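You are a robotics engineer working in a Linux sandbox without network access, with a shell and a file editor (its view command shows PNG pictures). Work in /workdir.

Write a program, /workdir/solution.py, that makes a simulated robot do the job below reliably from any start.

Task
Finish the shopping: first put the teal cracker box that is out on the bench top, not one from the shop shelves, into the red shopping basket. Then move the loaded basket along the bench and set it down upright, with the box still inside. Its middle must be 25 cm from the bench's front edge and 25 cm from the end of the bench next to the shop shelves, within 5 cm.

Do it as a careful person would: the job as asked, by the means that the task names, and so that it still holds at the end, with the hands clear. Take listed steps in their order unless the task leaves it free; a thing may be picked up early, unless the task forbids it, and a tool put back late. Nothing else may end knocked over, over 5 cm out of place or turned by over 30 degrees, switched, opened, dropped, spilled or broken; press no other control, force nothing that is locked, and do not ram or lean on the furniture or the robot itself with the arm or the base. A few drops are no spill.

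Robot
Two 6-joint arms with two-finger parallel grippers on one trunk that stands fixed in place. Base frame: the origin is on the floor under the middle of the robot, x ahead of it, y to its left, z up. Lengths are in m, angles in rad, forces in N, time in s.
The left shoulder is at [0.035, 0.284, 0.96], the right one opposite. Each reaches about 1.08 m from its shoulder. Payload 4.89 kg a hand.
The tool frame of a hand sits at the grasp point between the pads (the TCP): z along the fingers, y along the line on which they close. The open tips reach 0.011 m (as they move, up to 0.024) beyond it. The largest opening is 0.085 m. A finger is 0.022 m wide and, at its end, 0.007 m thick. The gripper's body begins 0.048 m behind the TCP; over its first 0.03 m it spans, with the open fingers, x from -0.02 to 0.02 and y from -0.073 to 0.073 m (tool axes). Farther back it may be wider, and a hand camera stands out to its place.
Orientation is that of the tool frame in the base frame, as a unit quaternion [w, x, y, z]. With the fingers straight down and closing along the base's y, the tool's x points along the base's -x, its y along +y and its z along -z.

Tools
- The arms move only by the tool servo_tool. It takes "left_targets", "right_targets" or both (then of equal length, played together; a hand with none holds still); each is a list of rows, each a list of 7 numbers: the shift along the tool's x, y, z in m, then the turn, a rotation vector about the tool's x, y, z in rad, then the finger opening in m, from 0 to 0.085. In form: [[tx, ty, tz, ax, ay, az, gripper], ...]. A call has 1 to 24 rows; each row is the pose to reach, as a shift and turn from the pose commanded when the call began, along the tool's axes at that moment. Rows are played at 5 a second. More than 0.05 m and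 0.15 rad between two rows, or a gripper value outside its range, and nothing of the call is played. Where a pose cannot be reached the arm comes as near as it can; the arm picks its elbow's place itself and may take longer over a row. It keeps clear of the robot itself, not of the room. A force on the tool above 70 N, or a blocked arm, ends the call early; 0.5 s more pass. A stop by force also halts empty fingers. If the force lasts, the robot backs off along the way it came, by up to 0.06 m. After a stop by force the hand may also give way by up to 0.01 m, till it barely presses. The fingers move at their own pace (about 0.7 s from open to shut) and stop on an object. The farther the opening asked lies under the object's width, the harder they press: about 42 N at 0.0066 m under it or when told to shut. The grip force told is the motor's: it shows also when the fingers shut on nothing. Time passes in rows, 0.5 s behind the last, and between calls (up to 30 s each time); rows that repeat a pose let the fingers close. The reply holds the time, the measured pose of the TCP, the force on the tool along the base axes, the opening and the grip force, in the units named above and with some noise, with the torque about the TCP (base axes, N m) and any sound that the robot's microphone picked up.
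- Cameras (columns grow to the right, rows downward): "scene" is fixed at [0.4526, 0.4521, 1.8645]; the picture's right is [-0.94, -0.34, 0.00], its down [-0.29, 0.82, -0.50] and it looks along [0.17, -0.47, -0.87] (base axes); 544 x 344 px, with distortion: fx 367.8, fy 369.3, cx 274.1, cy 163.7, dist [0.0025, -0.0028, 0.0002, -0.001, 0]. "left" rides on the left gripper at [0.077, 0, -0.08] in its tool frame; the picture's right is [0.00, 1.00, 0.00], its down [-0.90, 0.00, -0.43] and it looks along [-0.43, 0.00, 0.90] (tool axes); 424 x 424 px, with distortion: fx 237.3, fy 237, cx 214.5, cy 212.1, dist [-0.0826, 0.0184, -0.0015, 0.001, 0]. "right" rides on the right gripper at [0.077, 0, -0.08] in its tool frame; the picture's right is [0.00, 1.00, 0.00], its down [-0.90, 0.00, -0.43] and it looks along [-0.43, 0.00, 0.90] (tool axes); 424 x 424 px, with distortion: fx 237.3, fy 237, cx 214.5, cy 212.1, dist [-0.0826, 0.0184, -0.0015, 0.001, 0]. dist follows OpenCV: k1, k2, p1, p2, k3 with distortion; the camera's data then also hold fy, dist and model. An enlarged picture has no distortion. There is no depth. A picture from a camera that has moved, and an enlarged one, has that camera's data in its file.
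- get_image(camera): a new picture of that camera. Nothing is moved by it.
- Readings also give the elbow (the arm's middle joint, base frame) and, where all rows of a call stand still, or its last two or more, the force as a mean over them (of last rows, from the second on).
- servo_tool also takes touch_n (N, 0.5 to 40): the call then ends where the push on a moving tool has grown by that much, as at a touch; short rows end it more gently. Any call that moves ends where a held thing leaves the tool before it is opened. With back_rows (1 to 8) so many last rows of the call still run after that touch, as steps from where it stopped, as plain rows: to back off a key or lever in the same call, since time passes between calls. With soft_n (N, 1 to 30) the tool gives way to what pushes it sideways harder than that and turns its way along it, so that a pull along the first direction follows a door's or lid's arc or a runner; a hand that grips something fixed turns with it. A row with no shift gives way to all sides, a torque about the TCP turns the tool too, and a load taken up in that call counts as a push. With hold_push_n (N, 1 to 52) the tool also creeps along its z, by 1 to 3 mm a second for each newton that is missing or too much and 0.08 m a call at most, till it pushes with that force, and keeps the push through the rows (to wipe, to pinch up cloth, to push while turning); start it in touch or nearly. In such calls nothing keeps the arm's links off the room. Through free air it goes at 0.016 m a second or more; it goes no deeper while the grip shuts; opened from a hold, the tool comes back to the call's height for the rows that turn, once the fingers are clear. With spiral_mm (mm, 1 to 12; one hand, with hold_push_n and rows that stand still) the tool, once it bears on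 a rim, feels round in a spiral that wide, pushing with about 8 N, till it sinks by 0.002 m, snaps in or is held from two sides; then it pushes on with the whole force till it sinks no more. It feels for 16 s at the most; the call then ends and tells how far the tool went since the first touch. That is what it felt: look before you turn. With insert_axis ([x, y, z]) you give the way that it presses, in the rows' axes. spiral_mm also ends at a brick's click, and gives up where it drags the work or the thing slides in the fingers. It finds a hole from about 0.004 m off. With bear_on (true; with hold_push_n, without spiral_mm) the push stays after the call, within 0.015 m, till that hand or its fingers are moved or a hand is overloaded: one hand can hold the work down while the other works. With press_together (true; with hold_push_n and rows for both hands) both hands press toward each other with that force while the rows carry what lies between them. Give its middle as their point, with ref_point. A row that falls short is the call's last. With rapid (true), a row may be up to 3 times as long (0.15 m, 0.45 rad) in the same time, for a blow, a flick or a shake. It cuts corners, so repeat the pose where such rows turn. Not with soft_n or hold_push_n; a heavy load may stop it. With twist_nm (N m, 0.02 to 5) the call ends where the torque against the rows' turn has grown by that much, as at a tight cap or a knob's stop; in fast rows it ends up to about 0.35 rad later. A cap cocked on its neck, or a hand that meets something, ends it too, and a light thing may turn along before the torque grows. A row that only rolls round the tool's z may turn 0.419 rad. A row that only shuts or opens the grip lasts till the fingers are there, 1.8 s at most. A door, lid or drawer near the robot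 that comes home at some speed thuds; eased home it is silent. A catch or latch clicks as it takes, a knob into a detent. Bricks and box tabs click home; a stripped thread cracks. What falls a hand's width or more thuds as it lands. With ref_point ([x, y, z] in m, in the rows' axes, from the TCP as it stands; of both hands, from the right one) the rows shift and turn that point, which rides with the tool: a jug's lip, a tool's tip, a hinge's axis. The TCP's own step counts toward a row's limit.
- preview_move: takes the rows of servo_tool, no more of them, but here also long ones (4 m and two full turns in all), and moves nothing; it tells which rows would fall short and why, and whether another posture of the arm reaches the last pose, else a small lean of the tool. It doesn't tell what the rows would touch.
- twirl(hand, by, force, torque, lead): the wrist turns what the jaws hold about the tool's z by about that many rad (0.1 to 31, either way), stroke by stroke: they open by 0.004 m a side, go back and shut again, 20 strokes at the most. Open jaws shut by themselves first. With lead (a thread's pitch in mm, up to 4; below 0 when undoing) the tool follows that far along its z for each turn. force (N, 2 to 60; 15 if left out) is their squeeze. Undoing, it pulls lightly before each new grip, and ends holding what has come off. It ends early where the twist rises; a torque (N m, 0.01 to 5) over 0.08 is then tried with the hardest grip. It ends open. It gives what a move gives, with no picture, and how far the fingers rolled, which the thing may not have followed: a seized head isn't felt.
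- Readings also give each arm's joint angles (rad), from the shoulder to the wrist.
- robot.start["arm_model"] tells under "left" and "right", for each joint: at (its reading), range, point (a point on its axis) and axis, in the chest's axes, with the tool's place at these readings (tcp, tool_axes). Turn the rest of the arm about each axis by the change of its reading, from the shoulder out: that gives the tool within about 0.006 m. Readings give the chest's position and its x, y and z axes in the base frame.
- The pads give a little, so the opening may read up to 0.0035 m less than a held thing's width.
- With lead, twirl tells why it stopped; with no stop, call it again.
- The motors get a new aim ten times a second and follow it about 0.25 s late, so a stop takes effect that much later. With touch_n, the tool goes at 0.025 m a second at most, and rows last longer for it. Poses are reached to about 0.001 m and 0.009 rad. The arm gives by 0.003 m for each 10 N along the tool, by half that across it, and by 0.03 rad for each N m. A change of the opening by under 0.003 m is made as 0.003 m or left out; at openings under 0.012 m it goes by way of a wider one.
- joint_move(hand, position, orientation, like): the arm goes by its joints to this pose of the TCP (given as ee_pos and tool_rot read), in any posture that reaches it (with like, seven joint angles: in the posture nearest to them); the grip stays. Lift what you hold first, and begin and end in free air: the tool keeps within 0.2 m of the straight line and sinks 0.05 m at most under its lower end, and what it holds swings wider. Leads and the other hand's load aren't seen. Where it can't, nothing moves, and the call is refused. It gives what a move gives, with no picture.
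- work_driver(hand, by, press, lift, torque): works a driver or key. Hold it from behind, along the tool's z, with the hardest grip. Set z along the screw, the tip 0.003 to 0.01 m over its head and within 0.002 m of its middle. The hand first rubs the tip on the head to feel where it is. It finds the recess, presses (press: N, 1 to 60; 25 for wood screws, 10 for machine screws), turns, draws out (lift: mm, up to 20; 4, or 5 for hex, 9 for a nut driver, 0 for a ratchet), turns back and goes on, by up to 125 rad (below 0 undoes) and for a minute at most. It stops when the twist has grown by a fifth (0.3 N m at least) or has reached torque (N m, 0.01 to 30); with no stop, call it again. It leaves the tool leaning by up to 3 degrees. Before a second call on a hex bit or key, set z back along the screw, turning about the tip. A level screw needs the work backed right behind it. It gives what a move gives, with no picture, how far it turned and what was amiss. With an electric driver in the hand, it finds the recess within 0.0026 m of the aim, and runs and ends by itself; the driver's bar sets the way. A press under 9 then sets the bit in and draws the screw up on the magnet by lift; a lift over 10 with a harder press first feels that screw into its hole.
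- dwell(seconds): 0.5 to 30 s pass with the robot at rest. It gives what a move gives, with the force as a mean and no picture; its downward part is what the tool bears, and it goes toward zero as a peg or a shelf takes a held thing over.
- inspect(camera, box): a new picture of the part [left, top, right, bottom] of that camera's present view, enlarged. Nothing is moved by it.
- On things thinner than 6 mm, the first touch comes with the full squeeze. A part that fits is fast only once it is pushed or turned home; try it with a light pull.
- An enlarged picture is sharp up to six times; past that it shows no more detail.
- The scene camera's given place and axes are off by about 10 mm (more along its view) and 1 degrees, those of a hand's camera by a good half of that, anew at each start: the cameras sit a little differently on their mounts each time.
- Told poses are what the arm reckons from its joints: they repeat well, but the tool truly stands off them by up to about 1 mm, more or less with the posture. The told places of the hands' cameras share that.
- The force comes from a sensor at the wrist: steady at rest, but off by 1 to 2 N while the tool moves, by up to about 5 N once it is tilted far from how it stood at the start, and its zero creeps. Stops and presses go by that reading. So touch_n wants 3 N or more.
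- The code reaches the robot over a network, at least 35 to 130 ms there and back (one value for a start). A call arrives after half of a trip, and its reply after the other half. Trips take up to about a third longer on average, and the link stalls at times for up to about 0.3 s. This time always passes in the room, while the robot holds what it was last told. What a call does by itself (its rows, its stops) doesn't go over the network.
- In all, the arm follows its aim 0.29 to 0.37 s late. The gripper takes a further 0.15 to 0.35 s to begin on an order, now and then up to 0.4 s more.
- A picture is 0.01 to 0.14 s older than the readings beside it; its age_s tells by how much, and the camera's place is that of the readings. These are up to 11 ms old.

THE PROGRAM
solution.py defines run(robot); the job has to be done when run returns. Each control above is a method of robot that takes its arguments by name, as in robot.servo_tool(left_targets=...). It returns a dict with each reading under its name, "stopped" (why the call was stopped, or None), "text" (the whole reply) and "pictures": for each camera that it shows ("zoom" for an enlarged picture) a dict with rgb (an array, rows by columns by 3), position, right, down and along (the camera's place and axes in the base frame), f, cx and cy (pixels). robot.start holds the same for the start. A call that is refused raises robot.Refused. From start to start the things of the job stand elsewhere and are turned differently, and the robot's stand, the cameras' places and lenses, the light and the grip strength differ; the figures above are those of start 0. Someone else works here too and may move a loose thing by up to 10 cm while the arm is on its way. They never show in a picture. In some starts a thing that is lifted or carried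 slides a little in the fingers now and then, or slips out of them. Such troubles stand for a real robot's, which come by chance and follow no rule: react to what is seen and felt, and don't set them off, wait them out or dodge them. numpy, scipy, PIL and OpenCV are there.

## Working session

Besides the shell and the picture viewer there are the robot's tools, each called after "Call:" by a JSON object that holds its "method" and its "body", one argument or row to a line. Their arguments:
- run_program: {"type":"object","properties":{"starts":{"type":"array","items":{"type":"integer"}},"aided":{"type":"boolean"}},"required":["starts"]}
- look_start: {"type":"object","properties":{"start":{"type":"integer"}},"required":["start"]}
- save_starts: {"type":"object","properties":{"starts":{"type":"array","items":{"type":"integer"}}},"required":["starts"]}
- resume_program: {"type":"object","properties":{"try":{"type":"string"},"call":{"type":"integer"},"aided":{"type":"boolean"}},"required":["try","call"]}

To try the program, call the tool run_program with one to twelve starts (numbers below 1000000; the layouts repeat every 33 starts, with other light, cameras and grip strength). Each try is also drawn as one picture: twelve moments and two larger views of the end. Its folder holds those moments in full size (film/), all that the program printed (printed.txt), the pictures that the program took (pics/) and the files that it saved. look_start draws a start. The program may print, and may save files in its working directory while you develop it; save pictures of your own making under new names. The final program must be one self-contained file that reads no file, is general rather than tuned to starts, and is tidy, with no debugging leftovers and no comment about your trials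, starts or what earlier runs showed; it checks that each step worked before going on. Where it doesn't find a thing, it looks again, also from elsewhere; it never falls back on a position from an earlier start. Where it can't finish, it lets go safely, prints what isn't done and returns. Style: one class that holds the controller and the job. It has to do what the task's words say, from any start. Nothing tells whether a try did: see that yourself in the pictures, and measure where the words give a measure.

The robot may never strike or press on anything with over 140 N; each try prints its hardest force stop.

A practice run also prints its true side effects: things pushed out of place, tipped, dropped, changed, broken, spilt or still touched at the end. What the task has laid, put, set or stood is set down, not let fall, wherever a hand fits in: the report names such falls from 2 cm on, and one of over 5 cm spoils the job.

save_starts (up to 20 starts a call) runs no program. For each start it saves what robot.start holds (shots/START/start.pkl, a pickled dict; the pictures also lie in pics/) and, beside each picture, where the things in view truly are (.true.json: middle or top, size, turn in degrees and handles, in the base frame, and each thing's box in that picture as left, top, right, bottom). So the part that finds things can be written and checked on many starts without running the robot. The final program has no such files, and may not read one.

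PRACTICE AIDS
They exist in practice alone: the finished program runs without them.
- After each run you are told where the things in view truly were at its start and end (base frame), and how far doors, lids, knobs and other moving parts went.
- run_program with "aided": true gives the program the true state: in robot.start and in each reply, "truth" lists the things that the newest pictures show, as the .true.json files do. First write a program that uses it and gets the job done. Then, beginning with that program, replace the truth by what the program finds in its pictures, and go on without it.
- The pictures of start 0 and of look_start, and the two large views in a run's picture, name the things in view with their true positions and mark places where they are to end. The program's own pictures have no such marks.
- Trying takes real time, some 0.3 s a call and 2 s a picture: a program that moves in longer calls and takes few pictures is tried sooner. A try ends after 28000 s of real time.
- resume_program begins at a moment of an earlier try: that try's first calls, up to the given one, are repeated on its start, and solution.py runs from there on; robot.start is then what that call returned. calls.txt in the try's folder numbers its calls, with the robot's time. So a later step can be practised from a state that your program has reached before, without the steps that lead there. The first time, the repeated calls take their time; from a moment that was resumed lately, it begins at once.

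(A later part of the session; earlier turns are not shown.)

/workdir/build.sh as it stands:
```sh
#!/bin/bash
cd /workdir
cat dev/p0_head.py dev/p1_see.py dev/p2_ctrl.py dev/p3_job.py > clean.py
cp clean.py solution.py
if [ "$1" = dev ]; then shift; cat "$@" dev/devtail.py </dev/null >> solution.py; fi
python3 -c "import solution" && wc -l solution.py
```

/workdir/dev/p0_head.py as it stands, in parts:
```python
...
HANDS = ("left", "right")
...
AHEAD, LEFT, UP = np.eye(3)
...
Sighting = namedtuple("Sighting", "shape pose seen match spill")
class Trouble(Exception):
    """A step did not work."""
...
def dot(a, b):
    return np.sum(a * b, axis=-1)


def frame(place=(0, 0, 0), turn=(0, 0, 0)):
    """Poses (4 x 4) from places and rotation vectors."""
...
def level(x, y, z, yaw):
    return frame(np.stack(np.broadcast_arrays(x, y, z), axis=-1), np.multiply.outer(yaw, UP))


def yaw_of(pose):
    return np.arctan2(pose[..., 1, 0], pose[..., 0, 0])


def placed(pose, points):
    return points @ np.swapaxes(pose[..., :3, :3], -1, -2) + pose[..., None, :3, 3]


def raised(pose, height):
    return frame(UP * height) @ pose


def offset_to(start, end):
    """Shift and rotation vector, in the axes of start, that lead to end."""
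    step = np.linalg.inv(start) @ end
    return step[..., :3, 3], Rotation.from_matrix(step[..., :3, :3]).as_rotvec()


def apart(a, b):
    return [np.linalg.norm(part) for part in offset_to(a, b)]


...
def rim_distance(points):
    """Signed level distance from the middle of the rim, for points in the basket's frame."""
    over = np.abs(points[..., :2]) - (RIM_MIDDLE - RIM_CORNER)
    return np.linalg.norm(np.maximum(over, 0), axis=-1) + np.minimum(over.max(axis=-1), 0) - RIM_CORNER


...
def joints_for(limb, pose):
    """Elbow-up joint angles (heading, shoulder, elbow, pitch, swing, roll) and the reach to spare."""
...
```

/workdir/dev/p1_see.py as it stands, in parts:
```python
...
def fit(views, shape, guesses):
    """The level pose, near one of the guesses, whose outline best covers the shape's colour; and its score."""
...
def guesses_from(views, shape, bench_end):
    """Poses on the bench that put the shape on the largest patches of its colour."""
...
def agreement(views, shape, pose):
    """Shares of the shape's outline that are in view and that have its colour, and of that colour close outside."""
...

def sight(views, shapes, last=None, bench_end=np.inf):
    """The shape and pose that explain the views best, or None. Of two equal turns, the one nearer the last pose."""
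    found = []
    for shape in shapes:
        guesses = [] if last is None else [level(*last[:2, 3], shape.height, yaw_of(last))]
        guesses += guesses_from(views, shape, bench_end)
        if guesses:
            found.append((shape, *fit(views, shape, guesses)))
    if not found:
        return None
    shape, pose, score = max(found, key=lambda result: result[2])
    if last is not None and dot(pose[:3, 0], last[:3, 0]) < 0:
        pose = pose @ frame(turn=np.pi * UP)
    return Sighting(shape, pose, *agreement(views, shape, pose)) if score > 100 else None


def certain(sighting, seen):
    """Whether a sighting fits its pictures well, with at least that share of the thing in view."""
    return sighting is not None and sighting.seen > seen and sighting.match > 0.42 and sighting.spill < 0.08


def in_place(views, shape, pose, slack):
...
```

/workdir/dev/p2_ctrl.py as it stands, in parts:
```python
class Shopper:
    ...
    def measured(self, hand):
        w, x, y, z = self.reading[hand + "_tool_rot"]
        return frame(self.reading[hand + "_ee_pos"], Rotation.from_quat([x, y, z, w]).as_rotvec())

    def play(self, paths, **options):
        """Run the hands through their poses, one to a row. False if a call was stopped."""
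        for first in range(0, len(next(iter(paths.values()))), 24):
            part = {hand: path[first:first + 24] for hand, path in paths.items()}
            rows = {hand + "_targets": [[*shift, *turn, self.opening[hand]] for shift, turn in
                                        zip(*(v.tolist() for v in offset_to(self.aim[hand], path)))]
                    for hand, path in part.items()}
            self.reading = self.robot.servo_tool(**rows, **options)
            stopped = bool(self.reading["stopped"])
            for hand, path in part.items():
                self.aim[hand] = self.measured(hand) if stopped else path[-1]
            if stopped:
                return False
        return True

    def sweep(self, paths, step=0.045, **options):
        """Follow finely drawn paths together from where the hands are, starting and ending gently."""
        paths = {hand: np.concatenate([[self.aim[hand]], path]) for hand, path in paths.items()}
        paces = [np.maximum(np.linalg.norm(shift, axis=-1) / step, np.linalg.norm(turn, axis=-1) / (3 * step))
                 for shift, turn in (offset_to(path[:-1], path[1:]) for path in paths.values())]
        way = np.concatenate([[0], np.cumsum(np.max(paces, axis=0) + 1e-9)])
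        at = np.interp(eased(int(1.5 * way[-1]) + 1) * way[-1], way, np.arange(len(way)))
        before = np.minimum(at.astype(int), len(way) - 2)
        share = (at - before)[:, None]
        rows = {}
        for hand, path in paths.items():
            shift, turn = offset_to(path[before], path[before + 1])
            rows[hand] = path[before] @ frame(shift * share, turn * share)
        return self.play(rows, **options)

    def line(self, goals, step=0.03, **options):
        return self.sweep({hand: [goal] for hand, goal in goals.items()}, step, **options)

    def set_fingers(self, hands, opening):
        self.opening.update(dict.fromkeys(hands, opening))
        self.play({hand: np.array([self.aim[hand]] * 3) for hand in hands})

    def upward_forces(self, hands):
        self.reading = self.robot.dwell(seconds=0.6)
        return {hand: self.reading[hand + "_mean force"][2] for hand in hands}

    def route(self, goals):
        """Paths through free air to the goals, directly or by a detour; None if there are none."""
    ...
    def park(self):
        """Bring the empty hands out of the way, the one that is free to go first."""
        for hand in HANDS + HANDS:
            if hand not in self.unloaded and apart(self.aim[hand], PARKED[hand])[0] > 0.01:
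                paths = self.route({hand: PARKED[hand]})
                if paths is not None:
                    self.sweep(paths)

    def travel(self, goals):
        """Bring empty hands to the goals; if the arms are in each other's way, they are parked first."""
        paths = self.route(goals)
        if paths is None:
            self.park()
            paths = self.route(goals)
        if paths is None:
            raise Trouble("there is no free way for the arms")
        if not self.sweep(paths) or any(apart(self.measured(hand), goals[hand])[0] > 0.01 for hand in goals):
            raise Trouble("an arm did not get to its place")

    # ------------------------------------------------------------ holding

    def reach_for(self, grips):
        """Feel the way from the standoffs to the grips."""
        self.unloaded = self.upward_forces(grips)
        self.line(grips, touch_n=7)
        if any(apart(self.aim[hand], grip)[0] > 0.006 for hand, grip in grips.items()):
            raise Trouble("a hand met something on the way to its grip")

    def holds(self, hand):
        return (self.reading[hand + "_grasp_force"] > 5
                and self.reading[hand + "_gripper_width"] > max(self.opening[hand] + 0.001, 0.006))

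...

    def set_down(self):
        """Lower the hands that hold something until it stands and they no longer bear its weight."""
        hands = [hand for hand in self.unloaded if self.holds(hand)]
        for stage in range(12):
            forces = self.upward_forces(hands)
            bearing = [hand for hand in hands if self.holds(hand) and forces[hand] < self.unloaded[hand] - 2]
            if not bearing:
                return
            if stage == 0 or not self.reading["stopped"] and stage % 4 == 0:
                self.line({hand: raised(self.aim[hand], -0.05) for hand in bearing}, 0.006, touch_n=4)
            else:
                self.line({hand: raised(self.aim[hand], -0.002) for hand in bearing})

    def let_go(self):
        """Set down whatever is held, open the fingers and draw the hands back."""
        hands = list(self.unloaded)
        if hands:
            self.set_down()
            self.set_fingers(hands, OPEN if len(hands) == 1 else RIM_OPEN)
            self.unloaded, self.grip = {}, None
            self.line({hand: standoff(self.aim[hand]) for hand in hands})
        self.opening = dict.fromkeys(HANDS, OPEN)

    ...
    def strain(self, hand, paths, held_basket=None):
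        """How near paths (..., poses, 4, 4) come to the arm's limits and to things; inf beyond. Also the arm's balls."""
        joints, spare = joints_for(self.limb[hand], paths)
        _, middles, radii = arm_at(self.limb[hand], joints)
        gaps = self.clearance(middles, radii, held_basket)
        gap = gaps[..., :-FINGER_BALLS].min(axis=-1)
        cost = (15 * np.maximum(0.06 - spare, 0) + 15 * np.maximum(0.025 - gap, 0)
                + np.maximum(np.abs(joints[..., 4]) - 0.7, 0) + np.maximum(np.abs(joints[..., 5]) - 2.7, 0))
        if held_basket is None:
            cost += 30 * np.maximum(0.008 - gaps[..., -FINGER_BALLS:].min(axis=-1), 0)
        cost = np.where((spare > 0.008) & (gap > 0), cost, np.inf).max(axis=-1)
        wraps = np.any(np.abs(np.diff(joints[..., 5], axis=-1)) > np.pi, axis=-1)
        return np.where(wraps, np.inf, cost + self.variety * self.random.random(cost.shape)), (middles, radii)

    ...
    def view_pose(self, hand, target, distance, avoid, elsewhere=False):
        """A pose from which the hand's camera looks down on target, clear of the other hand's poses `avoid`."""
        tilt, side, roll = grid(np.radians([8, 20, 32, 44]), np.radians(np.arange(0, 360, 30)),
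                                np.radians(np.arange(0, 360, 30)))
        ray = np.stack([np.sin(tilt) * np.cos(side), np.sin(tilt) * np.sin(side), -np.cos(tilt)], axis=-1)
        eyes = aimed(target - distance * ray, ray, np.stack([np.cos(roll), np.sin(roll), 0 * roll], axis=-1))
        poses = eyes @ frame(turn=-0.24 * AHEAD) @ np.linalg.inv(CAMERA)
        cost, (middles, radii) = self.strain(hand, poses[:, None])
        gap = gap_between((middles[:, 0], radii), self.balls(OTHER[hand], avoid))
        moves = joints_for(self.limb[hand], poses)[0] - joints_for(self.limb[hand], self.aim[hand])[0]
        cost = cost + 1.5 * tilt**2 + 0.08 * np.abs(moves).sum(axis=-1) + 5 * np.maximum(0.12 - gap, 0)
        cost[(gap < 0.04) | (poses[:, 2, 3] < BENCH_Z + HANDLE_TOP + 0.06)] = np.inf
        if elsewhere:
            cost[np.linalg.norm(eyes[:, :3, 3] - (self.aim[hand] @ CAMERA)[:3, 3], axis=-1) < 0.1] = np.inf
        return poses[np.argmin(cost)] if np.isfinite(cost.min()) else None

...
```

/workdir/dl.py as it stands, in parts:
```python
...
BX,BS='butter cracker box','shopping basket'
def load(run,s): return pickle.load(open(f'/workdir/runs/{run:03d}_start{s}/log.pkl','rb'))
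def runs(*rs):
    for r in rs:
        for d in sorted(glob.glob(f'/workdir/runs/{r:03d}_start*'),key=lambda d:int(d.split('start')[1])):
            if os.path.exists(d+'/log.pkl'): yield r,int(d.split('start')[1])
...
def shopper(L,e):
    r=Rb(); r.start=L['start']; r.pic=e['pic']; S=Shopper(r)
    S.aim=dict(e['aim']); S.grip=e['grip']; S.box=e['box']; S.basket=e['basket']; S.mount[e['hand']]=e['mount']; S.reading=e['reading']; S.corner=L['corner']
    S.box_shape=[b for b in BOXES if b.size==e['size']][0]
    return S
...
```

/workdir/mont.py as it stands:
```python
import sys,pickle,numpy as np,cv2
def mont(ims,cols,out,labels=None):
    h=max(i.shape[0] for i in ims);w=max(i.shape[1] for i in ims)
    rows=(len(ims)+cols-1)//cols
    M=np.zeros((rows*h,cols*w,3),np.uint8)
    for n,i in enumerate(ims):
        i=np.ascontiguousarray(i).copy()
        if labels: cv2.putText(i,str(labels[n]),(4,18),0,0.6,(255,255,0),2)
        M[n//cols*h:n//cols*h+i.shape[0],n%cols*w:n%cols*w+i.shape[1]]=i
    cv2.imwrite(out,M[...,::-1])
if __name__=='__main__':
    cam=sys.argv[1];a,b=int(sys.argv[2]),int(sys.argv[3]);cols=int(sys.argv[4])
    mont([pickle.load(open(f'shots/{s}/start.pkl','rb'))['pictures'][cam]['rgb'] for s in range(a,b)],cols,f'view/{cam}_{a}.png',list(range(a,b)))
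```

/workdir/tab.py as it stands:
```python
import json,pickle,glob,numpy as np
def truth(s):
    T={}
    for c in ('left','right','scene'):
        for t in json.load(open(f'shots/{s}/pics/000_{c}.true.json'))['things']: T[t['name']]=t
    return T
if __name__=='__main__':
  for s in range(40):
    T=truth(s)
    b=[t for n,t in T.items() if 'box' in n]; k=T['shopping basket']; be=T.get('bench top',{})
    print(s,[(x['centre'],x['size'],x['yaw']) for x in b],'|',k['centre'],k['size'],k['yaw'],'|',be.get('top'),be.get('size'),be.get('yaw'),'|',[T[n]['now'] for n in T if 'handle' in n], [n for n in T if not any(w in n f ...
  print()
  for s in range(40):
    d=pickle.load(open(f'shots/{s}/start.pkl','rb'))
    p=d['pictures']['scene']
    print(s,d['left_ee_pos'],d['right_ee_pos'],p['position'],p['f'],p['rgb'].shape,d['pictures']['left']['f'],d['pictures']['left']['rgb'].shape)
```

```bash
cd /workdir && python3 - <<'EOF'
from dl import *
L=load(16,55); C=L['calls']; S=shopper(L,L['log'][-1])
for i in (87,89,90):
    r=C[i]['reading']; print(i+1,len(C[i]['args']['left_targets']),r['left_joint angles'], r['text'][:200].replace('\n',' | '))
print(joints_for(S.limb['left'],C[89]['aim']['left']),joints_for(S.limb['left'],C[90]['aim']['left']))
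print(np.round(C[90]['args']['left_targets'],3))
EOF
for d in runs/01[123]_*; do echo -n "$d "; grep -E "^ *[0-9.]+ bring" $d/say.txt | sed -e 's/[][(),]//g' | awk '{ if ($3 ~ /^l:/) printf " B%s/%s", $(NF-2), $NF; else {for(i=1;i<=NF;i++) if($i=="bas") printf " %s/%s", $(i-3), $(i-1)} }'; echo; done
```

```text
88 7 [-0.291, 0.213, 0.0, 0.745, 1.248, 1.41, 2.328] time: 174.7 | left_ee_pos: [0.6604, 0.4195, 1.4004] | left_tool_rot: [-0.008, 0.95, -0.265, 0.165] | left_force: [-0.4, -0.1, 0.0] | left_moment: [0.02, -0.04, -0.01] | left_gripper_width: 0.0852 | left_grasp_for
90 24 [-0.356, -0.222, 0.0, 1.267, 1.098, 1.581, -0.096] time: 181.8 | left_ee_pos: [0.4417, 0.4214, 1.3348] | left_tool_rot: [0.025, -0.13, 0.991, 0.01] | left_force: [-0.1, -0.5, 0.2] | left_moment: [0.07, -0.02, 0.01] | left_gripper_width: 0.0852 | left_grasp_force:
91 6 [-0.365, -0.269, 0.0, 1.325, 1.073, 1.597, -0.372] time: 183.8 | left_ee_pos: [0.416, 0.4191, 1.323] | left_tool_rot: [0.004, 0.003, 1.0, 0.015] | left_force: [0.0, -0.5, 0.8] | left_moment: [0.07, -0.01, -0.01] | left_gripper_width: 0.0852 | left_grasp_force: 0.
(array([ 0.31279036,  0.24292763,  0.68882358,  1.20557944, -0.19346893,
       -2.32896298]), array(0.04789922)) (array([ 0.37396614, -0.19468655,  1.22005578,  1.05360643, -0.0199537 ,
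        0.10153402]), array(0.14709669))
[[ 0.007  0.001  0.003 -0.005  0.009  0.078  0.085]
 [ 0.014  0.003  0.005 -0.008  0.017  0.145  0.085]
 [ 0.019  0.004  0.008 -0.01   0.023  0.199  0.085]
 [ 0.022  0.004  0.009 -0.012  0.028  0.239  0.085]
 [ 0.025  0.005  0.01  -0.012  0.031  0.264  0.085]
 [ 0.025  0.005  0.01  -0.013  0.032  0.272  0.085]]
runs/011_start0  1.24/0 1.241/0 1.01/0 B1.005/0 B1.005/0
runs/011_start25  1.241/0 1.241/0 1.01/0 B1.003/0 B1.006/0
runs/011_start6  1.24/0 1.227/1 0.996/1 B1.006/1 B1.005/0
runs/012_start10  1.241/0 1.235/0 1.004/0 B1.004/0 B1.003/0
runs/012_start26  1.24/0 1.24/0 1.009/0 B1.006/1 B1.006/1
runs/012_start27  1.24/0 1.24/0 1.009/0 B1.003/0 B1.003/0
runs/012_start28  1.24/0 1.24/0 1.009/0 B1.004/0 B1.005/0
runs/012_start29 
runs/012_start30  1.24/0 1.24/0 1.01/0 B1.005/0 B1.006/0
runs/012_start31  1.24/0 1.24/0 1.003/1
runs/012_start32  1.24/0 1.24/0 1.009/0 B1.005/0 B1.005/0
runs/012_start33  1.241/0 1.24/1 1.01/1 B1.002/1 B1.001/1
runs/012_start34  1.24/0 1.24/0 1.009/0 B1.005/0 B1.004/0
runs/012_start35  1.24/0 1.24/0 1.009/0 B1.005/0 B0.989/5
runs/012_start9  1.24/0 1.24/0 1.001/1 B1.005/0 B1.005/0
runs/013_start29  1.24/0 1.24/0 1.009/0 B1.007/1 B1.006/0
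runs/013_start31  1.225/1 1.225/1 0.994/1 B0.989/4 B0.975/0
runs/013_start36  1.24/0 1.24/0 1.009/0 B1.004/1 B1.005/1
runs/013_start37  1.24/0 0.966/0 1.236/1 1.236/1 1.001/1 B1.004/0 B1.005/0
runs/013_start38  1.24/0 1.24/0 1.01/0 B1.005/0 B1.004/1
runs/013_start40  1.24/0 1.24/0 1.009/0 B1.003/0 B1.004/1
runs/013_start41  1.24/0 1.24/0 1.009/0 B1.004/0 B1.005/0
runs/013_start46  1.24/0 1.238/1 1.006/1 B1.001/0 B0.994/3
runs/013_start49  1.239/0 1.24/0 1.009/0 B1.004/0 B1.005/1
runs/013_start52  1.24/0 1.24/0 1.01/0 B1.005/0 B0.988/8
runs/013_start55  1.228/3 1.228/4 0.996/4 B1.004/0 B0.988/4
runs/013_start56  1.231/1 1.232/1 1.0/1 B1.004/0 B1.002/1
```

```bash
cd /workdir && python3 - <<'EOF'
p='dev/p2_ctrl.py'; s=open(p).read()
a=s.index('    def play('); b=s.index('    def sweep(')
s=s[:a]+'''    def play(self, paths, **options):
        """Run hands through their poses, one to a row, while the other keeps its aim. False if a call was stopped."""
        count = len(next(iter(paths.values())))
        paths = {hand: paths.get(hand, np.array([self.aim[hand]] * count)) for hand in HANDS}
        for first in range(0, count, 24):
            steps = {hand: offset_to(self.aim[hand], paths[hand][first:first + 24]) for hand in HANDS}
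            rows = {hand + "_targets": [[*row, self.opening[hand]] for row in np.hstack(steps[hand]).tolist()]
                    for hand in HANDS}
            self.reading = self.robot.servo_tool(**rows, **options)
            self.aim = {hand: self.aim_after(hand, paths[hand][:first + 24][-1]) for hand in HANDS}
            if self.reading["stopped"]:
                return False
        return True

    def aim_after(self, hand, goal):
        """The commanded pose after a call: its goal, a place on the way there after a touch, or where the hand is."""
        if not self.reading["stopped"]:
            return goal
        if "row's line" not in self.reading["stopped"]:
            return self.measured(hand)
        way, gone = ((pose - self.aim[hand])[:3, 3] for pose in (goal, self.measured(hand)))
        return frame(way * dot(gone, way) / (dot(way, way) + 1e-9)) @ self.aim[hand]

'''+s[b:]
a=s.index('    def travel('); b=s.index('    # ------------------------------------------------------------ holding')
s=s[:a]+'''    def travel(self, goals):
        """Bring empty hands to the goals; if the arms are in each other's way, they are parked first."""
        for _ in range(3):
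            for hand in goals:
                shift, turn = apart(self.aim[hand], self.measured(hand))
                if shift > 0.005 or turn > 0.015:
                    self.aim[hand] = self.measured(hand)
            paths = self.route(goals)
            if paths is None:
                self.park()
            elif not self.sweep(paths):
                raise Trouble("an arm met something on its way")
            elif all(apart(self.measured(hand), goal)[0] < 0.005 for hand, goal in goals.items()):
                return
        raise Trouble("an arm did not get to its place")

'''+s[b:]
a=s.index('    def set_down('); b=s.index('    def let_go(')
s=s[:a]+'''    def set_down(self):
        """Lower the hands that hold something until it stands and they no longer bear its weight."""
        touched = False
        for _ in range(14):
            forces = self.upward_forces(self.unloaded)
            bearing = [hand for hand in forces if self.holds(hand) and forces[hand] < self.unloaded[hand] - 2]
            if not bearing:
                return
            if touched:
                self.line({hand: raised(self.aim[hand], -0.003) for hand in bearing})
            else:
                touched = not self.line({hand: raised(self.aim[hand], -0.05) for hand in bearing}, 0.006, touch_n=4)

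'''+s[b:]
s=s.replace("(spare > 0.008) & (gap > 0)","(spare > 0.008) & (gap > 0.004)")
s=s.replace("axis=-1) < 0.1] = np.inf","axis=-1) < 0.14] = np.inf")
open(p,'w').write(s)

p='dev/p1_see.py'; s=open(p).read()
a=s.index('def sight('); b=s.index('def certain(')
s=s[:a]+'''def sight(views, shapes, last=None, bench_end=np.inf):
    """The shape and pose that explain the views best, or None.

    Near ties go to the first shape, and of two equal turns to the one nearer the last pose.
    """
    found = []
    for shape in shapes:
        guesses = [] if last is None else [level(*last[:2, 3], shape.height, yaw_of(last))]
        guesses += guesses_from(views, shape, bench_end)
        if guesses:
            pose, score = fit(views, shape, guesses)
            found.append((score * (1.1 if shape is shapes[0] else 1), shape, pose))
    if not found:
        return None
    score, shape, pose = max(found, key=lambda result: result[0])
    if last is not None and dot(pose[:3, 0], last[:3, 0]) < 0:
        pose = pose @ frame(turn=np.pi * UP)
    return Sighting(shape, pose, *agreement(views, shape, pose)) if score > 100 else None


'''+s[b:]
open(p,'w').write(s)
EOF
mkdir -p hooks; cat > hooks/drop.py <<'EOF'


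def HOOK(S, T):
    # practice test of the recovery: let the box go once, at a place that depends on the layout
    plain = S.bring; state = dict(n=0)
    case = int(round(abs(S.robot.start['left_ee_pos'][0] + S.robot.start['right_ee_pos'][1]) * 1e4)) % 6
    def bring(paths, step, **o):
        state['n'] += 1
        if state['n'] == 2:
            path = np.array(paths['right']); boxes = path @ np.linalg.inv(S.grip)
            d = rim_distance(placed(np.linalg.inv(S.basket), boxes[:, :3, 3]))
            want = [0.06, 0.04, 0.025, 0.012, -0.01, -0.04][case]
            t = np.linspace(0, len(d) - 1, 200); k = t[np.argmin(np.abs(np.interp(t, np.arange(len(d)), d) - want))]
            i = min(int(k), len(d) - 2); sh, tu = offset_to(path[i], path[i + 1])
            print('test drop at', want)
            S.sweep({'right': np.array([*path[:i + 1], path[i] @ frame(sh * (k - i), tu * (k - i))])}, step)
            S.set_fingers(['right'], 0.07)
            raise Trouble('test drop')
        return plain(paths, step, **o)
    S.bring = bring
EOF
./build.sh dev hooks/drop.py
```

```text
1025 solution.py
```

Call:
{"method": "run_program", "body": {
  "starts": [0,1,2,3,4,7,11,12],
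  "aided": true
}}

```text
start 0: the program ran to its end; ended at 240 s after 102 calls; force stops 0; side effects: none; picture: runs/017_start0/film.png
truly, at the start (base frame, m): butter cracker box middle [0.654, -0.327, 0.966], turned 34.0 degrees; shopping basket middle [0.752, 0.11, 0.975], turned 91.0 degrees; bench top top [0.861, -0.375, 0.86], turned -90.0 degrees; shopping basket right handle middle [0.747, 0.272, 1.094], turned to 90.0 degrees (shut 90.0, open -12.0); shopping basket left handle middle [0.755, -0.052, 1.094], turned to 90.0 degrees (shut 90.0, open -12.0)
truly, at the end (base frame, m): butter cracker box middle [0.714, 0.346, 0.927], turned -176.0 degrees; shopping basket middle [0.715, 0.346, 0.975], turned 91.0 degrees; bench top top [0.861, -0.375, 0.86], turned -90.0 degrees; shopping basket right handle middle [0.711, 0.508, 1.094], turned to 90.0 degrees (shut 90.0, open -12.0); flap middle [0.591, -0.655, 1.04], turned to -0.0 degrees (shut 0.0, open 170.0); shopping basket left handle middle [0.718, 0.184, 1.094], turned to 90.0 degrees (shut 90.0, open -12.0)
truly, parts that move: shopping basket right handle turns from 90 (shut) to -12 (open) degrees: 90 at the start, 90 to 90 on the way, 90 at the end; shopping basket left handle turns from 90 (shut) to -12 (open) degrees: 90 at the start, 90 to 90 on the way, 90 at the end; flap turns from 0 (shut) to 170 (open) degrees: -0 at the start, -0 to -0 on the way, -0 at the end; void key slides from 0 (shut) to 3 (open) mm: -0 at the start, -0 to -0 on the way, -0 at the end; clear key slides from 0 (shut) to 3 (open) mm: -0 at the start, -0 to -0 on the way, -0 at the end; cash drawer slides from 0 (shut) to 270 (open) mm: 0 at the start, 0 to 0 on the way, 0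 at the end; no sale key slides from 0 (shut) to 3 (open) mm: -0 at the start, -0 to -0 on the way, -0 at the end; total key slides from 0 (shut) to 3 (open) mm: -0 at the start, -0 to -0 on the way, -0 at the end
test drop at 0.025
Setback: test drop.
Done: the box is in the basket, which stands 0.1 cm from its mark.

start 1: the program ran to its end; ended at 488 s after 240 calls; force stops 0; side effects: butter was dropped, not set down; butter cracker box was let fall 26 cm into its place; picture: runs/017_start1/film.png
truly, at the start (base frame, m): butter cracker box middle [0.512, -0.372, 0.966], turned 153.0 degrees; shopping basket middle [0.609, 0.066, 0.975], turned -73.0 degrees; bench top top [0.861, -0.275, 0.86], turned -90.0 degrees; shopping basket left handle middle [0.564, 0.221, 1.094], turned to 90.0 degrees (shut 90.0, open -12.0); shopping basket right handle middle [0.656, -0.089, 1.094], turned to 90.0 degrees (shut 90.0, open -12.0)
truly, at the end (base frame, m): butter cracker box middle [0.562, -0.217, 0.966], turned -177.0 degrees; shopping basket middle [0.609, 0.066, 0.975], turned -73.0 degrees; bench top top [0.861, -0.275, 0.86], turned -90.0 degrees; shopping basket left handle middle [0.563, 0.221, 1.094], turned to 90.0 degrees (shut 90.0, open -12.0); flap middle [0.591, -0.555, 1.04], turned to -0.0 degrees (shut 0.0, open 170.0); cocoa cookie box middle [0.591, -0.555, 0.95], turned -90.0 degrees
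truly, parts that move: shopping basket left handle turns from 90 (shut) to -12 (open) degrees: 90 at the start, 90 to 90 on the way, 90 at the end; shopping basket right handle turns from 90 (shut) to -12 (open) degrees: 90 at the start, 90 to 90 on the way, 90 at the end; flap turns from 0 (shut) to 170 (open) degrees: -0 at the start, -0 to -0 on the way, -0 at the end; ink pad lid turns from 0 (shut) to 180 (open) degrees: -0 at the start, -0 to -0 on the way, -0 at the end; cash drawer slides from 0 (shut) to 270 (open) mm: 0 at the start, 0 to 0 on the way, 0 at the end; void key slides from 0 (shut) to 3 (open) mm: -0 at the start, -0 to -0 on the way, -0 at the end; clear key slides from 0 (shut) to 3 (open) mm: -0 at the start, -0 to -0 on the way, -0 at the end
test drop at 0.06
Setback: test drop.
Setback: a hand met something on the way to its grip.
Setback: a hand met something on the way to its grip.
Setback: a hand met something on the way to its grip.
Setback: a hand met something on the way to its grip.
Setback: a hand met something on the way to its grip.
Setback: a hand met something on the way to its grip.
Setback: a hand met something on the way to its grip.
Setback: a hand met something on the way to its grip.
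Setback: a hand met something on the way to its grip.
Setback: a hand met something on the way to its grip.
Setback: a hand met something on the way to its grip.
Not done: the box is not in the basket, and the basket is not at its place.

start 2: the program ran to its end; ended at 155 s after 67 calls; force stops 0; side effects: butter was dropped, not set down; butter cracker box was let fall 27 cm into its place; picture: runs/017_start2/film.png
truly, at the start (base frame, m): butter cracker box middle [0.652, -0.268, 0.966], turned -97.0 degrees; shopping basket middle [0.655, 0.07, 0.975], turned 98.0 degrees; bench top top [0.911, -0.275, 0.86], turned -90.0 degrees; shopping basket right handle middle [0.633, 0.23, 1.094], turned to 90.0 degrees (shut 90.0, open -12.0); shopping basket left handle middle [0.675, -0.091, 1.094], turned to 90.0 degrees (shut 90.0, open -12.0)
truly, at the end (base frame, m): butter cracker box middle [0.751, 0.386, 0.927], turned -124.0 degrees; shopping basket middle [0.763, 0.446, 0.975], turned 97.0 degrees; bench top top [0.911, -0.275, 0.86], turned -90.0 degrees; flap middle [0.641, -0.555, 1.04], turned to -0.0 degrees (shut 0.0, open 170.0); shopping basket right handle middle [0.742, 0.607, 1.094], turned to 90.0 degrees (shut 90.0, open -12.0)
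truly, parts that move: shopping basket right handle turns from 90 (shut) to -12 (open) degrees: 90 at the start, 90 to 90 on the way, 90 at the end; shopping basket left handle turns from 90 (shut) to -12 (open) degrees: 90 at the start, 90 to 90 on the way, 90 at the end; flap turns from 0 (shut) to 170 (open) degrees: -0 at the start, -0 to -0 on the way, -0 at the end; ink pad lid turns from 0 (shut) to 180 (open) degrees: -0 at the start, -0 to -0 on the way, -0 at the end; cash drawer slides from 0 (shut) to 270 (open) mm: 0 at the start, 0 to 0 on the way, 0 at the end; void key slides from 0 (shut) to 3 (open) mm: -0 at the start, -0 to -0 on the way, -0 at the end; clear key slides from 0 (shut) to 3 (open) mm: -0 at the start, -0 to -0 on the way, -0 at the end; no sale key slides from 0 (shut) to 3 (open) mm: -0 at the start, -0 to -0 on the way, -0 at the end
test drop at -0.04
Setback: test drop.
Done: the box is in the basket, which stands 0.4 cm from its mark.

start 3: the program ran to its end; ended at 765 s after 327 calls; force stops 0; side effects: butter on the floor; butter was dropped, not set down; picture: runs/017_start3/film.png
truly, at the start (base frame, m): butter cracker box middle [0.522, -0.237, 0.966], turned 79.0 degrees; shopping basket middle [0.644, 0.134, 0.975], turned 174.0 degrees; bench top top [0.811, -0.325, 0.86], turned -90.0 degrees; shopping basket right handle middle [0.483, 0.15, 1.094], turned to 90.0 degrees (shut 90.0, open -12.0)
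truly, at the end (base frame, m): butter cracker box middle [0.281, -0.53, 0.028], turned -4.0 degrees; shopping basket middle [0.644, 0.134, 0.975], turned 174.0 degrees; bench top top [0.811, -0.325, 0.86], turned -90.0 degrees; flap middle [0.541, -0.605, 1.04], turned to -0.0 degrees (shut 0.0, open 170.0); shopping basket right handle middle [0.483, 0.15, 1.094], turned to 90.0 degrees (shut 90.0, open -12.0); cocoa cookie box middle [0.541, -0.605, 0.95], turned -90.0 degrees
truly, parts that move: shopping basket right handle turns from 90 (shut) to -12 (open) degrees: 90 at the start, 90 to 90 on the way, 90 at the end; flap turns from 0 (shut) to 170 (open) degrees: -0 at the start, -0 to -0 on the way, -0 at the end; shopping basket left handle turns from 90 (shut) to -12 (open) degrees: 90 at the start, 90 to 90 on the way, 90 at the end; cash drawer slides from 0 (shut) to 270 (open) mm: 0 at the start, 0 to 0 on the way, 0 at the end; ink pad lid turns from 0 (shut) to 180 (open) degrees: -0 at the start, -0 to -0 on the way, -0 at the end; void key slides from 0 (shut) to 3 (open) mm: -0 at the start, -0 to -0 on the way, -0 at the end; clear key slides from 0 (shut) to 3 (open) mm: -0 at the start, -0 to -0 on the way, -0 at the end; no sale key slides from 0 (shut) to 3 (open) mm: -0 at the start, -0 to -0 on the way, -0 at the end
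test drop at 0.06
Setback: test drop.
Setback: the box was not found.
Setback: the box was not found.
Setback: the box was not found.
Setback: the box was not found.
Setback: the box was not found.
Setback: the box was not found.
Setback: the box was not found.
Setback: the box was not found.
Setback: the box was not found.
Setback: the box was not found.
Setback: the box was not found.
Not done: the box is not in the basket, and the basket is not at its place.

start 4: the program ran to its end; ended at 241 s after 102 calls; force stops 0; side effects: none; picture: runs/017_start4/film.png
truly, at the start (base frame, m): butter cracker box middle [0.633, -0.274, 0.966], turned 50.0 degrees; shopping basket middle [0.746, 0.061, 0.975], turned -87.0 degrees; bench top top [0.861, -0.275, 0.86], turned -90.0 degrees; shopping basket right handle middle [0.755, -0.101, 1.095], turned to 90.0 degrees (shut 90.0, open -12.0)
truly, at the end (base frame, m): butter cracker box middle [0.711, 0.439, 0.927], turned 28.0 degrees; shopping basket middle [0.708, 0.434, 0.975], turned -87.0 degrees; bench top top [0.861, -0.275, 0.86], turned -90.0 degrees; flap middle [0.591, -0.555, 1.04], turned to -0.0 degrees (shut 0.0, open 170.0); shopping basket left handle middle [0.701, 0.596, 1.094], turned to 90.0 degrees (shut 90.0, open -12.0); shopping basket right handle middle [0.717, 0.273, 1.094], turned to 90.0 degrees (shut 90.0, open -12.0); cocoa cookie box middle [0.591, -0.555, 0.95], turned -90.0 degrees
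truly, parts that move: shopping basket right handle turns from 90 (shut) to -12 (open) degrees: 90 at the start, 90 to 90 on the way, 90 at the end; shopping basket left handle turns from 90 (shut) to -12 (open) degrees: 90 at the start, 90 to 90 on the way, 90 at the end; flap turns from 0 (shut) to 170 (open) degrees: -0 at the start, -0 to -0 on the way, -0 at the end; void key slides from 0 (shut) to 3 (open) mm: -0 at the start, -0 to -0 on the way, -0 at the end; ink pad lid turns from 0 (shut) to 180 (open) degrees: -0 at the start, -0 to -0 on the way, -0 at the end; clear key slides from 0 (shut) to 3 (open) mm: -0 at the start, -0 to -0 on the way, -0 at the end; no sale key slides from 0 (shut) to 3 (open) mm: -0 at the start, -0 to -0 on the way, -0 at the end; total key slides from 0 (shut) to 3 (open) mm: -0 at the start, -0 to -0 on the way, -0 at the end
test drop at 0.025
Setback: test drop.
Done: the box is in the basket, which stands 1.1 cm from its mark.

start 7: the program ran to its end; ended at 140 s after 66 calls; force stops 0; side effects: butter was dropped, not set down; butter cracker box was let fall 27 cm into its place; picture: runs/017_start7/film.png
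truly, at the start (base frame, m): butter cracker box middle [0.592, -0.373, 0.966], turned 37.0 degrees; shopping basket middle [0.698, 0.126, 0.975], turned 85.0 degrees; bench top top [0.811, -0.275, 0.86], turned -90.0 degrees; shopping basket right handle middle [0.71, 0.287, 1.095], turned to 90.0 degrees (shut 90.0, open -12.0); shopping basket left handle middle [0.684, -0.035, 1.095], turned to 90.0 degrees (shut 90.0, open -12.0)
truly, at the end (base frame, m): butter cracker box middle [0.63, 0.403, 0.927], turned 24.0 degrees; shopping basket middle [0.662, 0.444, 0.975], turned 85.0 degrees; bench top top [0.811, -0.275, 0.86], turned -90.0 degrees; flap middle [0.541, -0.555, 1.04], turned to -0.0 degrees (shut 0.0, open 170.0); shopping basket left handle middle [0.647, 0.283, 1.094], turned to 90.0 degrees (shut 90.0, open -12.0); shopping basket right handle middle [0.674, 0.605, 1.094], turned to 90.0 degrees (shut 90.0, open -12.0); cocoa cookie box middle [0.541, -0.555, 0.95], turned -90.0 degrees
truly, parts that move: shopping basket right handle turns from 90 (shut) to -12 (open) degrees: 90 at the start, 90 to 90 on the way, 90 at the end; shopping basket left handle turns from 90 (shut) to -12 (open) degrees: 90 at the start, 90 to 90 on the way, 90 at the end; flap turns from 0 (shut) to 170 (open) degrees: -0 at the start, -0 to -0 on the way, -0 at the end; ink pad lid turns from 0 (shut) to 180 (open) degrees: -0 at the start, -0 to -0 on the way, -0 at the end; cash key slides from 0 (shut) to 3 (open) mm: -0 at the start, -0 to -0 on the way, -0 at the end; total key slides from 0 (shut) to 3 (open) mm: -0 at the start, -0 to -0 on the way, -0 at the end; no sale key slides from 0 (shut) to 3 (open) mm: -0 at the start, -0 to -0 on the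 way, -0 at the end; clear key slides from 0 (shut) to 3 (open) mm: -0 at the start, -0 to -0 on the way, -0 at the end
test drop at -0.01
Setback: test drop.
Done: the box is in the basket, which stands 0.6 cm from its mark.

start 11: the program ran to its end; ended at 436 s after 170 calls; force stops 0; side effects: butter was dropped, not set down; butter cracker box was let fall 27 cm into its place; picture: runs/017_start11/film.png
truly, at the start (base frame, m): butter cracker box middle [0.639, -0.439, 0.966], turned -67.0 degrees; shopping basket middle [0.708, -0.074, 0.975], turned 15.0 degrees; bench top top [0.861, -0.325, 0.86], turned -90.0 degrees; shopping basket left handle middle [0.551, -0.115, 1.094], turned to 90.0 degrees (shut 90.0, open -12.0)
truly, at the end (base frame, m): butter cracker box middle [0.709, -0.415, 0.899], turned -171.0 degrees; shopping basket middle [0.708, -0.074, 0.975], turned 15.0 degrees; bench top top [0.861, -0.325, 0.86], turned -90.0 degrees; flap middle [0.591, -0.605, 1.04], turned to -0.0 degrees (shut 0.0, open 170.0); shopping basket left handle middle [0.551, -0.115, 1.095], turned to 90.0 degrees (shut 90.0, open -12.0)
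truly, parts that move: shopping basket left handle turns from 90 (shut) to -12 (open) degrees: 90 at the start, 90 to 90 on the way, 90 at the end; flap turns from 0 (shut) to 170 (open) degrees: -0 at the start, -0 to -0 on the way, -0 at the end; shopping basket right handle turns from 90 (shut) to -12 (open) degrees: 90 at the start, 90 to 90 on the way, 90 at the end; ink pad lid turns from 0 (shut) to 180 (open) degrees: -0 at the start, -0 to -0 on the way, -0 at the end; clear key slides from 0 (shut) to 3 (open) mm: -0 at the start, -0 to -0 on the way, -0 at the end; void key slides from 0 (shut) to 3 (open) mm: -0 at the start, -0 to -0 on the way, -0 at the end; no sale key slides from 0 (shut) to 3 (open) mm: -0 at the start, -0 to -0 on the way, -0 at the end; total key slides from 0 (shut) to 3 (open) mm: -0 at the start, -0 to -0 on the way, -0 at the end
test drop at 0.025
Setback: test drop.
Setback: the box lies flat and is too wide for the fingers.
Setback: the box lies flat and is too wide for the fingers.
Setback: the box lies flat and is too wide for the fingers.
Setback: the box lies flat and is too wide for the fingers.
Setback: the box lies flat and is too wide for the fingers.
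Setback: the box lies flat and is too wide for the fingers.
Setback: the box lies flat and is too wide for the fingers.
Setback: the box lies flat and is too wide for the fingers.
Setback: the box lies flat and is too wide for the fingers.
Setback: the box lies flat and is too wide for the fingers.
Setback: the box lies flat and is too wide for the fingers.
Not done: the box is not in the basket, and the basket is not at its place.

start 12: the program ran to its end; ended at 369 s after 154 calls; force stops 0; side effects: butter was dropped, not set down; picture: runs/017_start12/film.png
truly, at the start (base frame, m): butter cracker box middle [0.617, -0.461, 0.966], turned -120.0 degrees; shopping basket middle [0.571, 0.027, 0.975], turned -81.0 degrees; bench top top [0.811, -0.325, 0.86], turned -90.0 degrees; shopping basket right handle middle [0.598, -0.133, 1.094], turned to 90.0 degrees (shut 90.0, open -12.0); shopping basket left handle middle [0.546, 0.187, 1.094], turned to 90.0 degrees (shut 90.0, open -12.0)
truly, at the end (base frame, m): butter cracker box middle [0.482, -0.362, 0.888], turned 1.0 degrees; shopping basket middle [0.571, 0.027, 0.975], turned -81.0 degrees; bench top top [0.811, -0.325, 0.86], turned -90.0 degrees; flap middle [0.541, -0.605, 1.04], turned to -0.0 degrees (shut 0.0, open 170.0); shopping basket left handle middle [0.546, 0.187, 1.094], turned to 90.0 degrees (shut 90.0, open -12.0); shopping basket right handle middle [0.598, -0.133, 1.094], turned to 90.0 degrees (shut 90.0, open -12.0); cocoa cookie box middle [0.541, -0.605, 0.95], turned -90.0 degrees
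truly, parts that move: shopping basket right handle turns from 90 (shut) to -12 (open) degrees: 90 at the start, 90 to 90 on the way, 90 at the end; shopping basket left handle turns from 90 (shut) to -12 (open) degrees: 90 at the start, 90 to 90 on the way, 90 at the end; flap turns from 0 (shut) to 170 (open) degrees: -0 at the start, -0 to -0 on the way, -0 at the end; ink pad lid turns from 0 (shut) to 180 (open) degrees: -0 at the start, -0 to -0 on the way, -0 at the end; cash key slides from 0 (shut) to 3 (open) mm: -0 at the start, -0 to -0 on the way, -0 at the end; total key slides from 0 (shut) to 3 (open) mm: -0 at the start, -0 to -0 on the way, -0 at the end; no sale key slides from 0 (shut) to 3 (open) mm: -0 at the start, -0 to -0 on the way, -0 at the end
test drop at 0.04
Setback: test drop.
Setback: the box lies flat and is too wide for the fingers.
Setback: the box lies flat and is too wide for the fingers.
Setback: the box lies flat and is too wide for the fingers.
Setback: the box lies flat and is too wide for the fingers.
Setback: the box lies flat and is too wide for the fingers.
Setback: the box lies flat and is too wide for the fingers.
Setback: the box lies flat and is too wide for the fingers.
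Setback: the box lies flat and is too wide for the fingers.
Setback: the box lies flat and is too wide for the fingers.
Setback: the box lies flat and is too wide for the fingers.
Setback: the box lies flat and is too wide for the fingers.
Not done: the box is not in the basket, and the basket is not at its place.
```

```bash
cd /workdir && sed -e 's/[][(),]//g' runs/017_start1/say.txt | cut -c1-175 | sed -n '18,34p'; python3 - <<'EOF'
from dl import *
L=load(17,1); C=L['calls']
k=[i for i,c in enumerate(C) if c['reading'].get('stopped')]
for i in k[:4]:
    c=C[i]; r=c['reading']; print(i+1,r['stopped'][:70],r['right_ee_pos'],r['right_force'],r['right_moment'],r['right_gripper_width'],'aim',c['aim']['right'][:3,3].round(3), np.round(c['args']['right_targets'][-1],3), 'lean',round(np.degrees(np.arccos(-c['aim']['right'][2,2]))))
# was anything moved before it was touched?
n=0
for r,s in runs(11,12,13):
    L=load(r,s); first={}; n+=1
    for e in L['log']:
        if e['grip'] is not None: break
        for name,t in e['truth'].items():
            p=np.array(t.get('centre',t.get('top',[0,0,0])))
            if np.linalg.norm(p-first.setdefault(name,p))>0.01 and name in (BX,BS): print(r,s,name,first[name],p); first[name]=p
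    T0={t['name']:t for t in L['start'].get('truth',[])}
    for name in (BX,BS):
        if name in T0 and np.linalg.norm(np.array(T0[name]['centre'])-first[name])>0.01: print('early',r,s,name,T0[name]['centre'],first[name])
print(n,'runs checked')
EOF
```

```text
   sight 10 0.23 0.609 0.072 0.86 107 1.01 0.73 0.01
  48.0 look_again    r:Fz-4.7 w0.0507 g16.3 box 0.513 -0.373 0.966 -27 0.212 0.512 -0.372 1.24 153.0 0 bas 0.61 0.07 0.86 107 0.609 0.066 0.975 -73.0 0
   stop  thud
  54.0 set_down      r:Fz0.5 w0.0708 g0.0 box 0.563 -0.217 1.241 1 0.212 0.562 -0.217 0.966 -177.0 0 bas 0.609 0.072 0.86 107 0.609 0.066 0.975 -73.0 0
  57.3 let_go        box 0.563 -0.217 1.241 1 0.212 0.562 -0.217 0.966 -177.0 0 bas 0.609 0.072 0.86 107 0.609 0.066 0.975 -73.0 0
   sight 11 0.23 0.61 0.072 0.86 107 1.01 0.74 0.01
   sight 12 0.23 0.608 0.068 0.86 107 1.01 0.73 0.01
   sight 12 0.055 0.579 -0.363 0.888 173 0.47 0.52 0.02
   sight 13 0.212 0.562 -0.216 0.966 3 1.03 0.79 0.0
   sight 14 0.212 0.562 -0.216 0.966 3 1.02 0.65 0.0
  80.0 find_things   box 0.562 -0.216 0.966 3 0.212 0.562 -0.217 0.966 -177.0 0 bas 0.608 0.068 0.86 107 0.609 0.066 0.975 -73.0 0
   sight 15 0.212 0.563 -0.217 0.966 3 1.02 0.76 0.0
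  87.6 look_again    box 0.562 -0.216 0.966 3 0.212 0.562 -0.217 0.966 -177.0 0 bas 0.608 0.068 0.86 107 0.609 0.066 0.975 -73.0 0
   stop stopped in row 3 right hand: the force on the tool changed by as much as was asked; the  None
  92.1 reach_for     r:Fz0.7 w0.0851 g0.1 box 0.563 -0.217 0.966 3 0.212 0.562 -0.217 0.966 -177.0 0 bas 0.608 0.068 0.86 107 0.609 0.066 0.975 -73.0 0
  92.1 grip_box      r:Fz0.7 w0.0851 g0.1 box 0.563 -0.217 0.966 3 0.212 0.562 -0.217 0.966 -177.0 0 bas 0.608 0.068 0.86 107 0.609 0.066 0.975 -73.0 0
  93.3 set_down      r:Fz0.4 w0.0851 g0.0 box 0.563 -0.217 0.966 3 0.212 0.562 -0.217 0.966 -177.0 0 bas 0.608 0.068 0.86 107 0.609 0.066 0.975 -73.0 0
48 stopped in row 3 (right hand): the force on the tool changed by as muc [0.5477, -0.2168, 1.1079] [0.6, -1.2, 0.7] [0.04, 0.14, 0.03] 0.0851 aim [ 0.54  -0.218  1.137] [0.    0.    0.09  0.    0.    0.    0.085] lean 15
66 stopped in row 3 (right hand): the force on the tool changed by as muc [0.5475, -0.2169, 1.1082] [0.5, -2.0, 1.9] [0.19, 0.18, 0.06] 0.0857 aim [ 0.54  -0.218  1.137] [-0.    -0.     0.09   0.    -0.     0.     0.085] lean 15
85 stopped in row 3 (right hand): the force on the tool changed by as muc [0.548, -0.2171, 1.1083] [1.4, -1.3, 1.6] [0.08, 0.25, 0.02] 0.0851 aim [ 0.54  -0.218  1.137] [-0.    -0.     0.09  -0.    -0.    -0.     0.085] lean 15
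103 stopped in row 3 (right hand): the force on the tool changed by as muc [0.5476, -0.2175, 1.1082] [0.3, -1.8, 0.8] [0.13, 0.07, 0.05] 0.0851 aim [ 0.54  -0.218  1.137] [-0.     0.     0.09  -0.     0.    -0.     0.085] lean 15
27 runs checked
```

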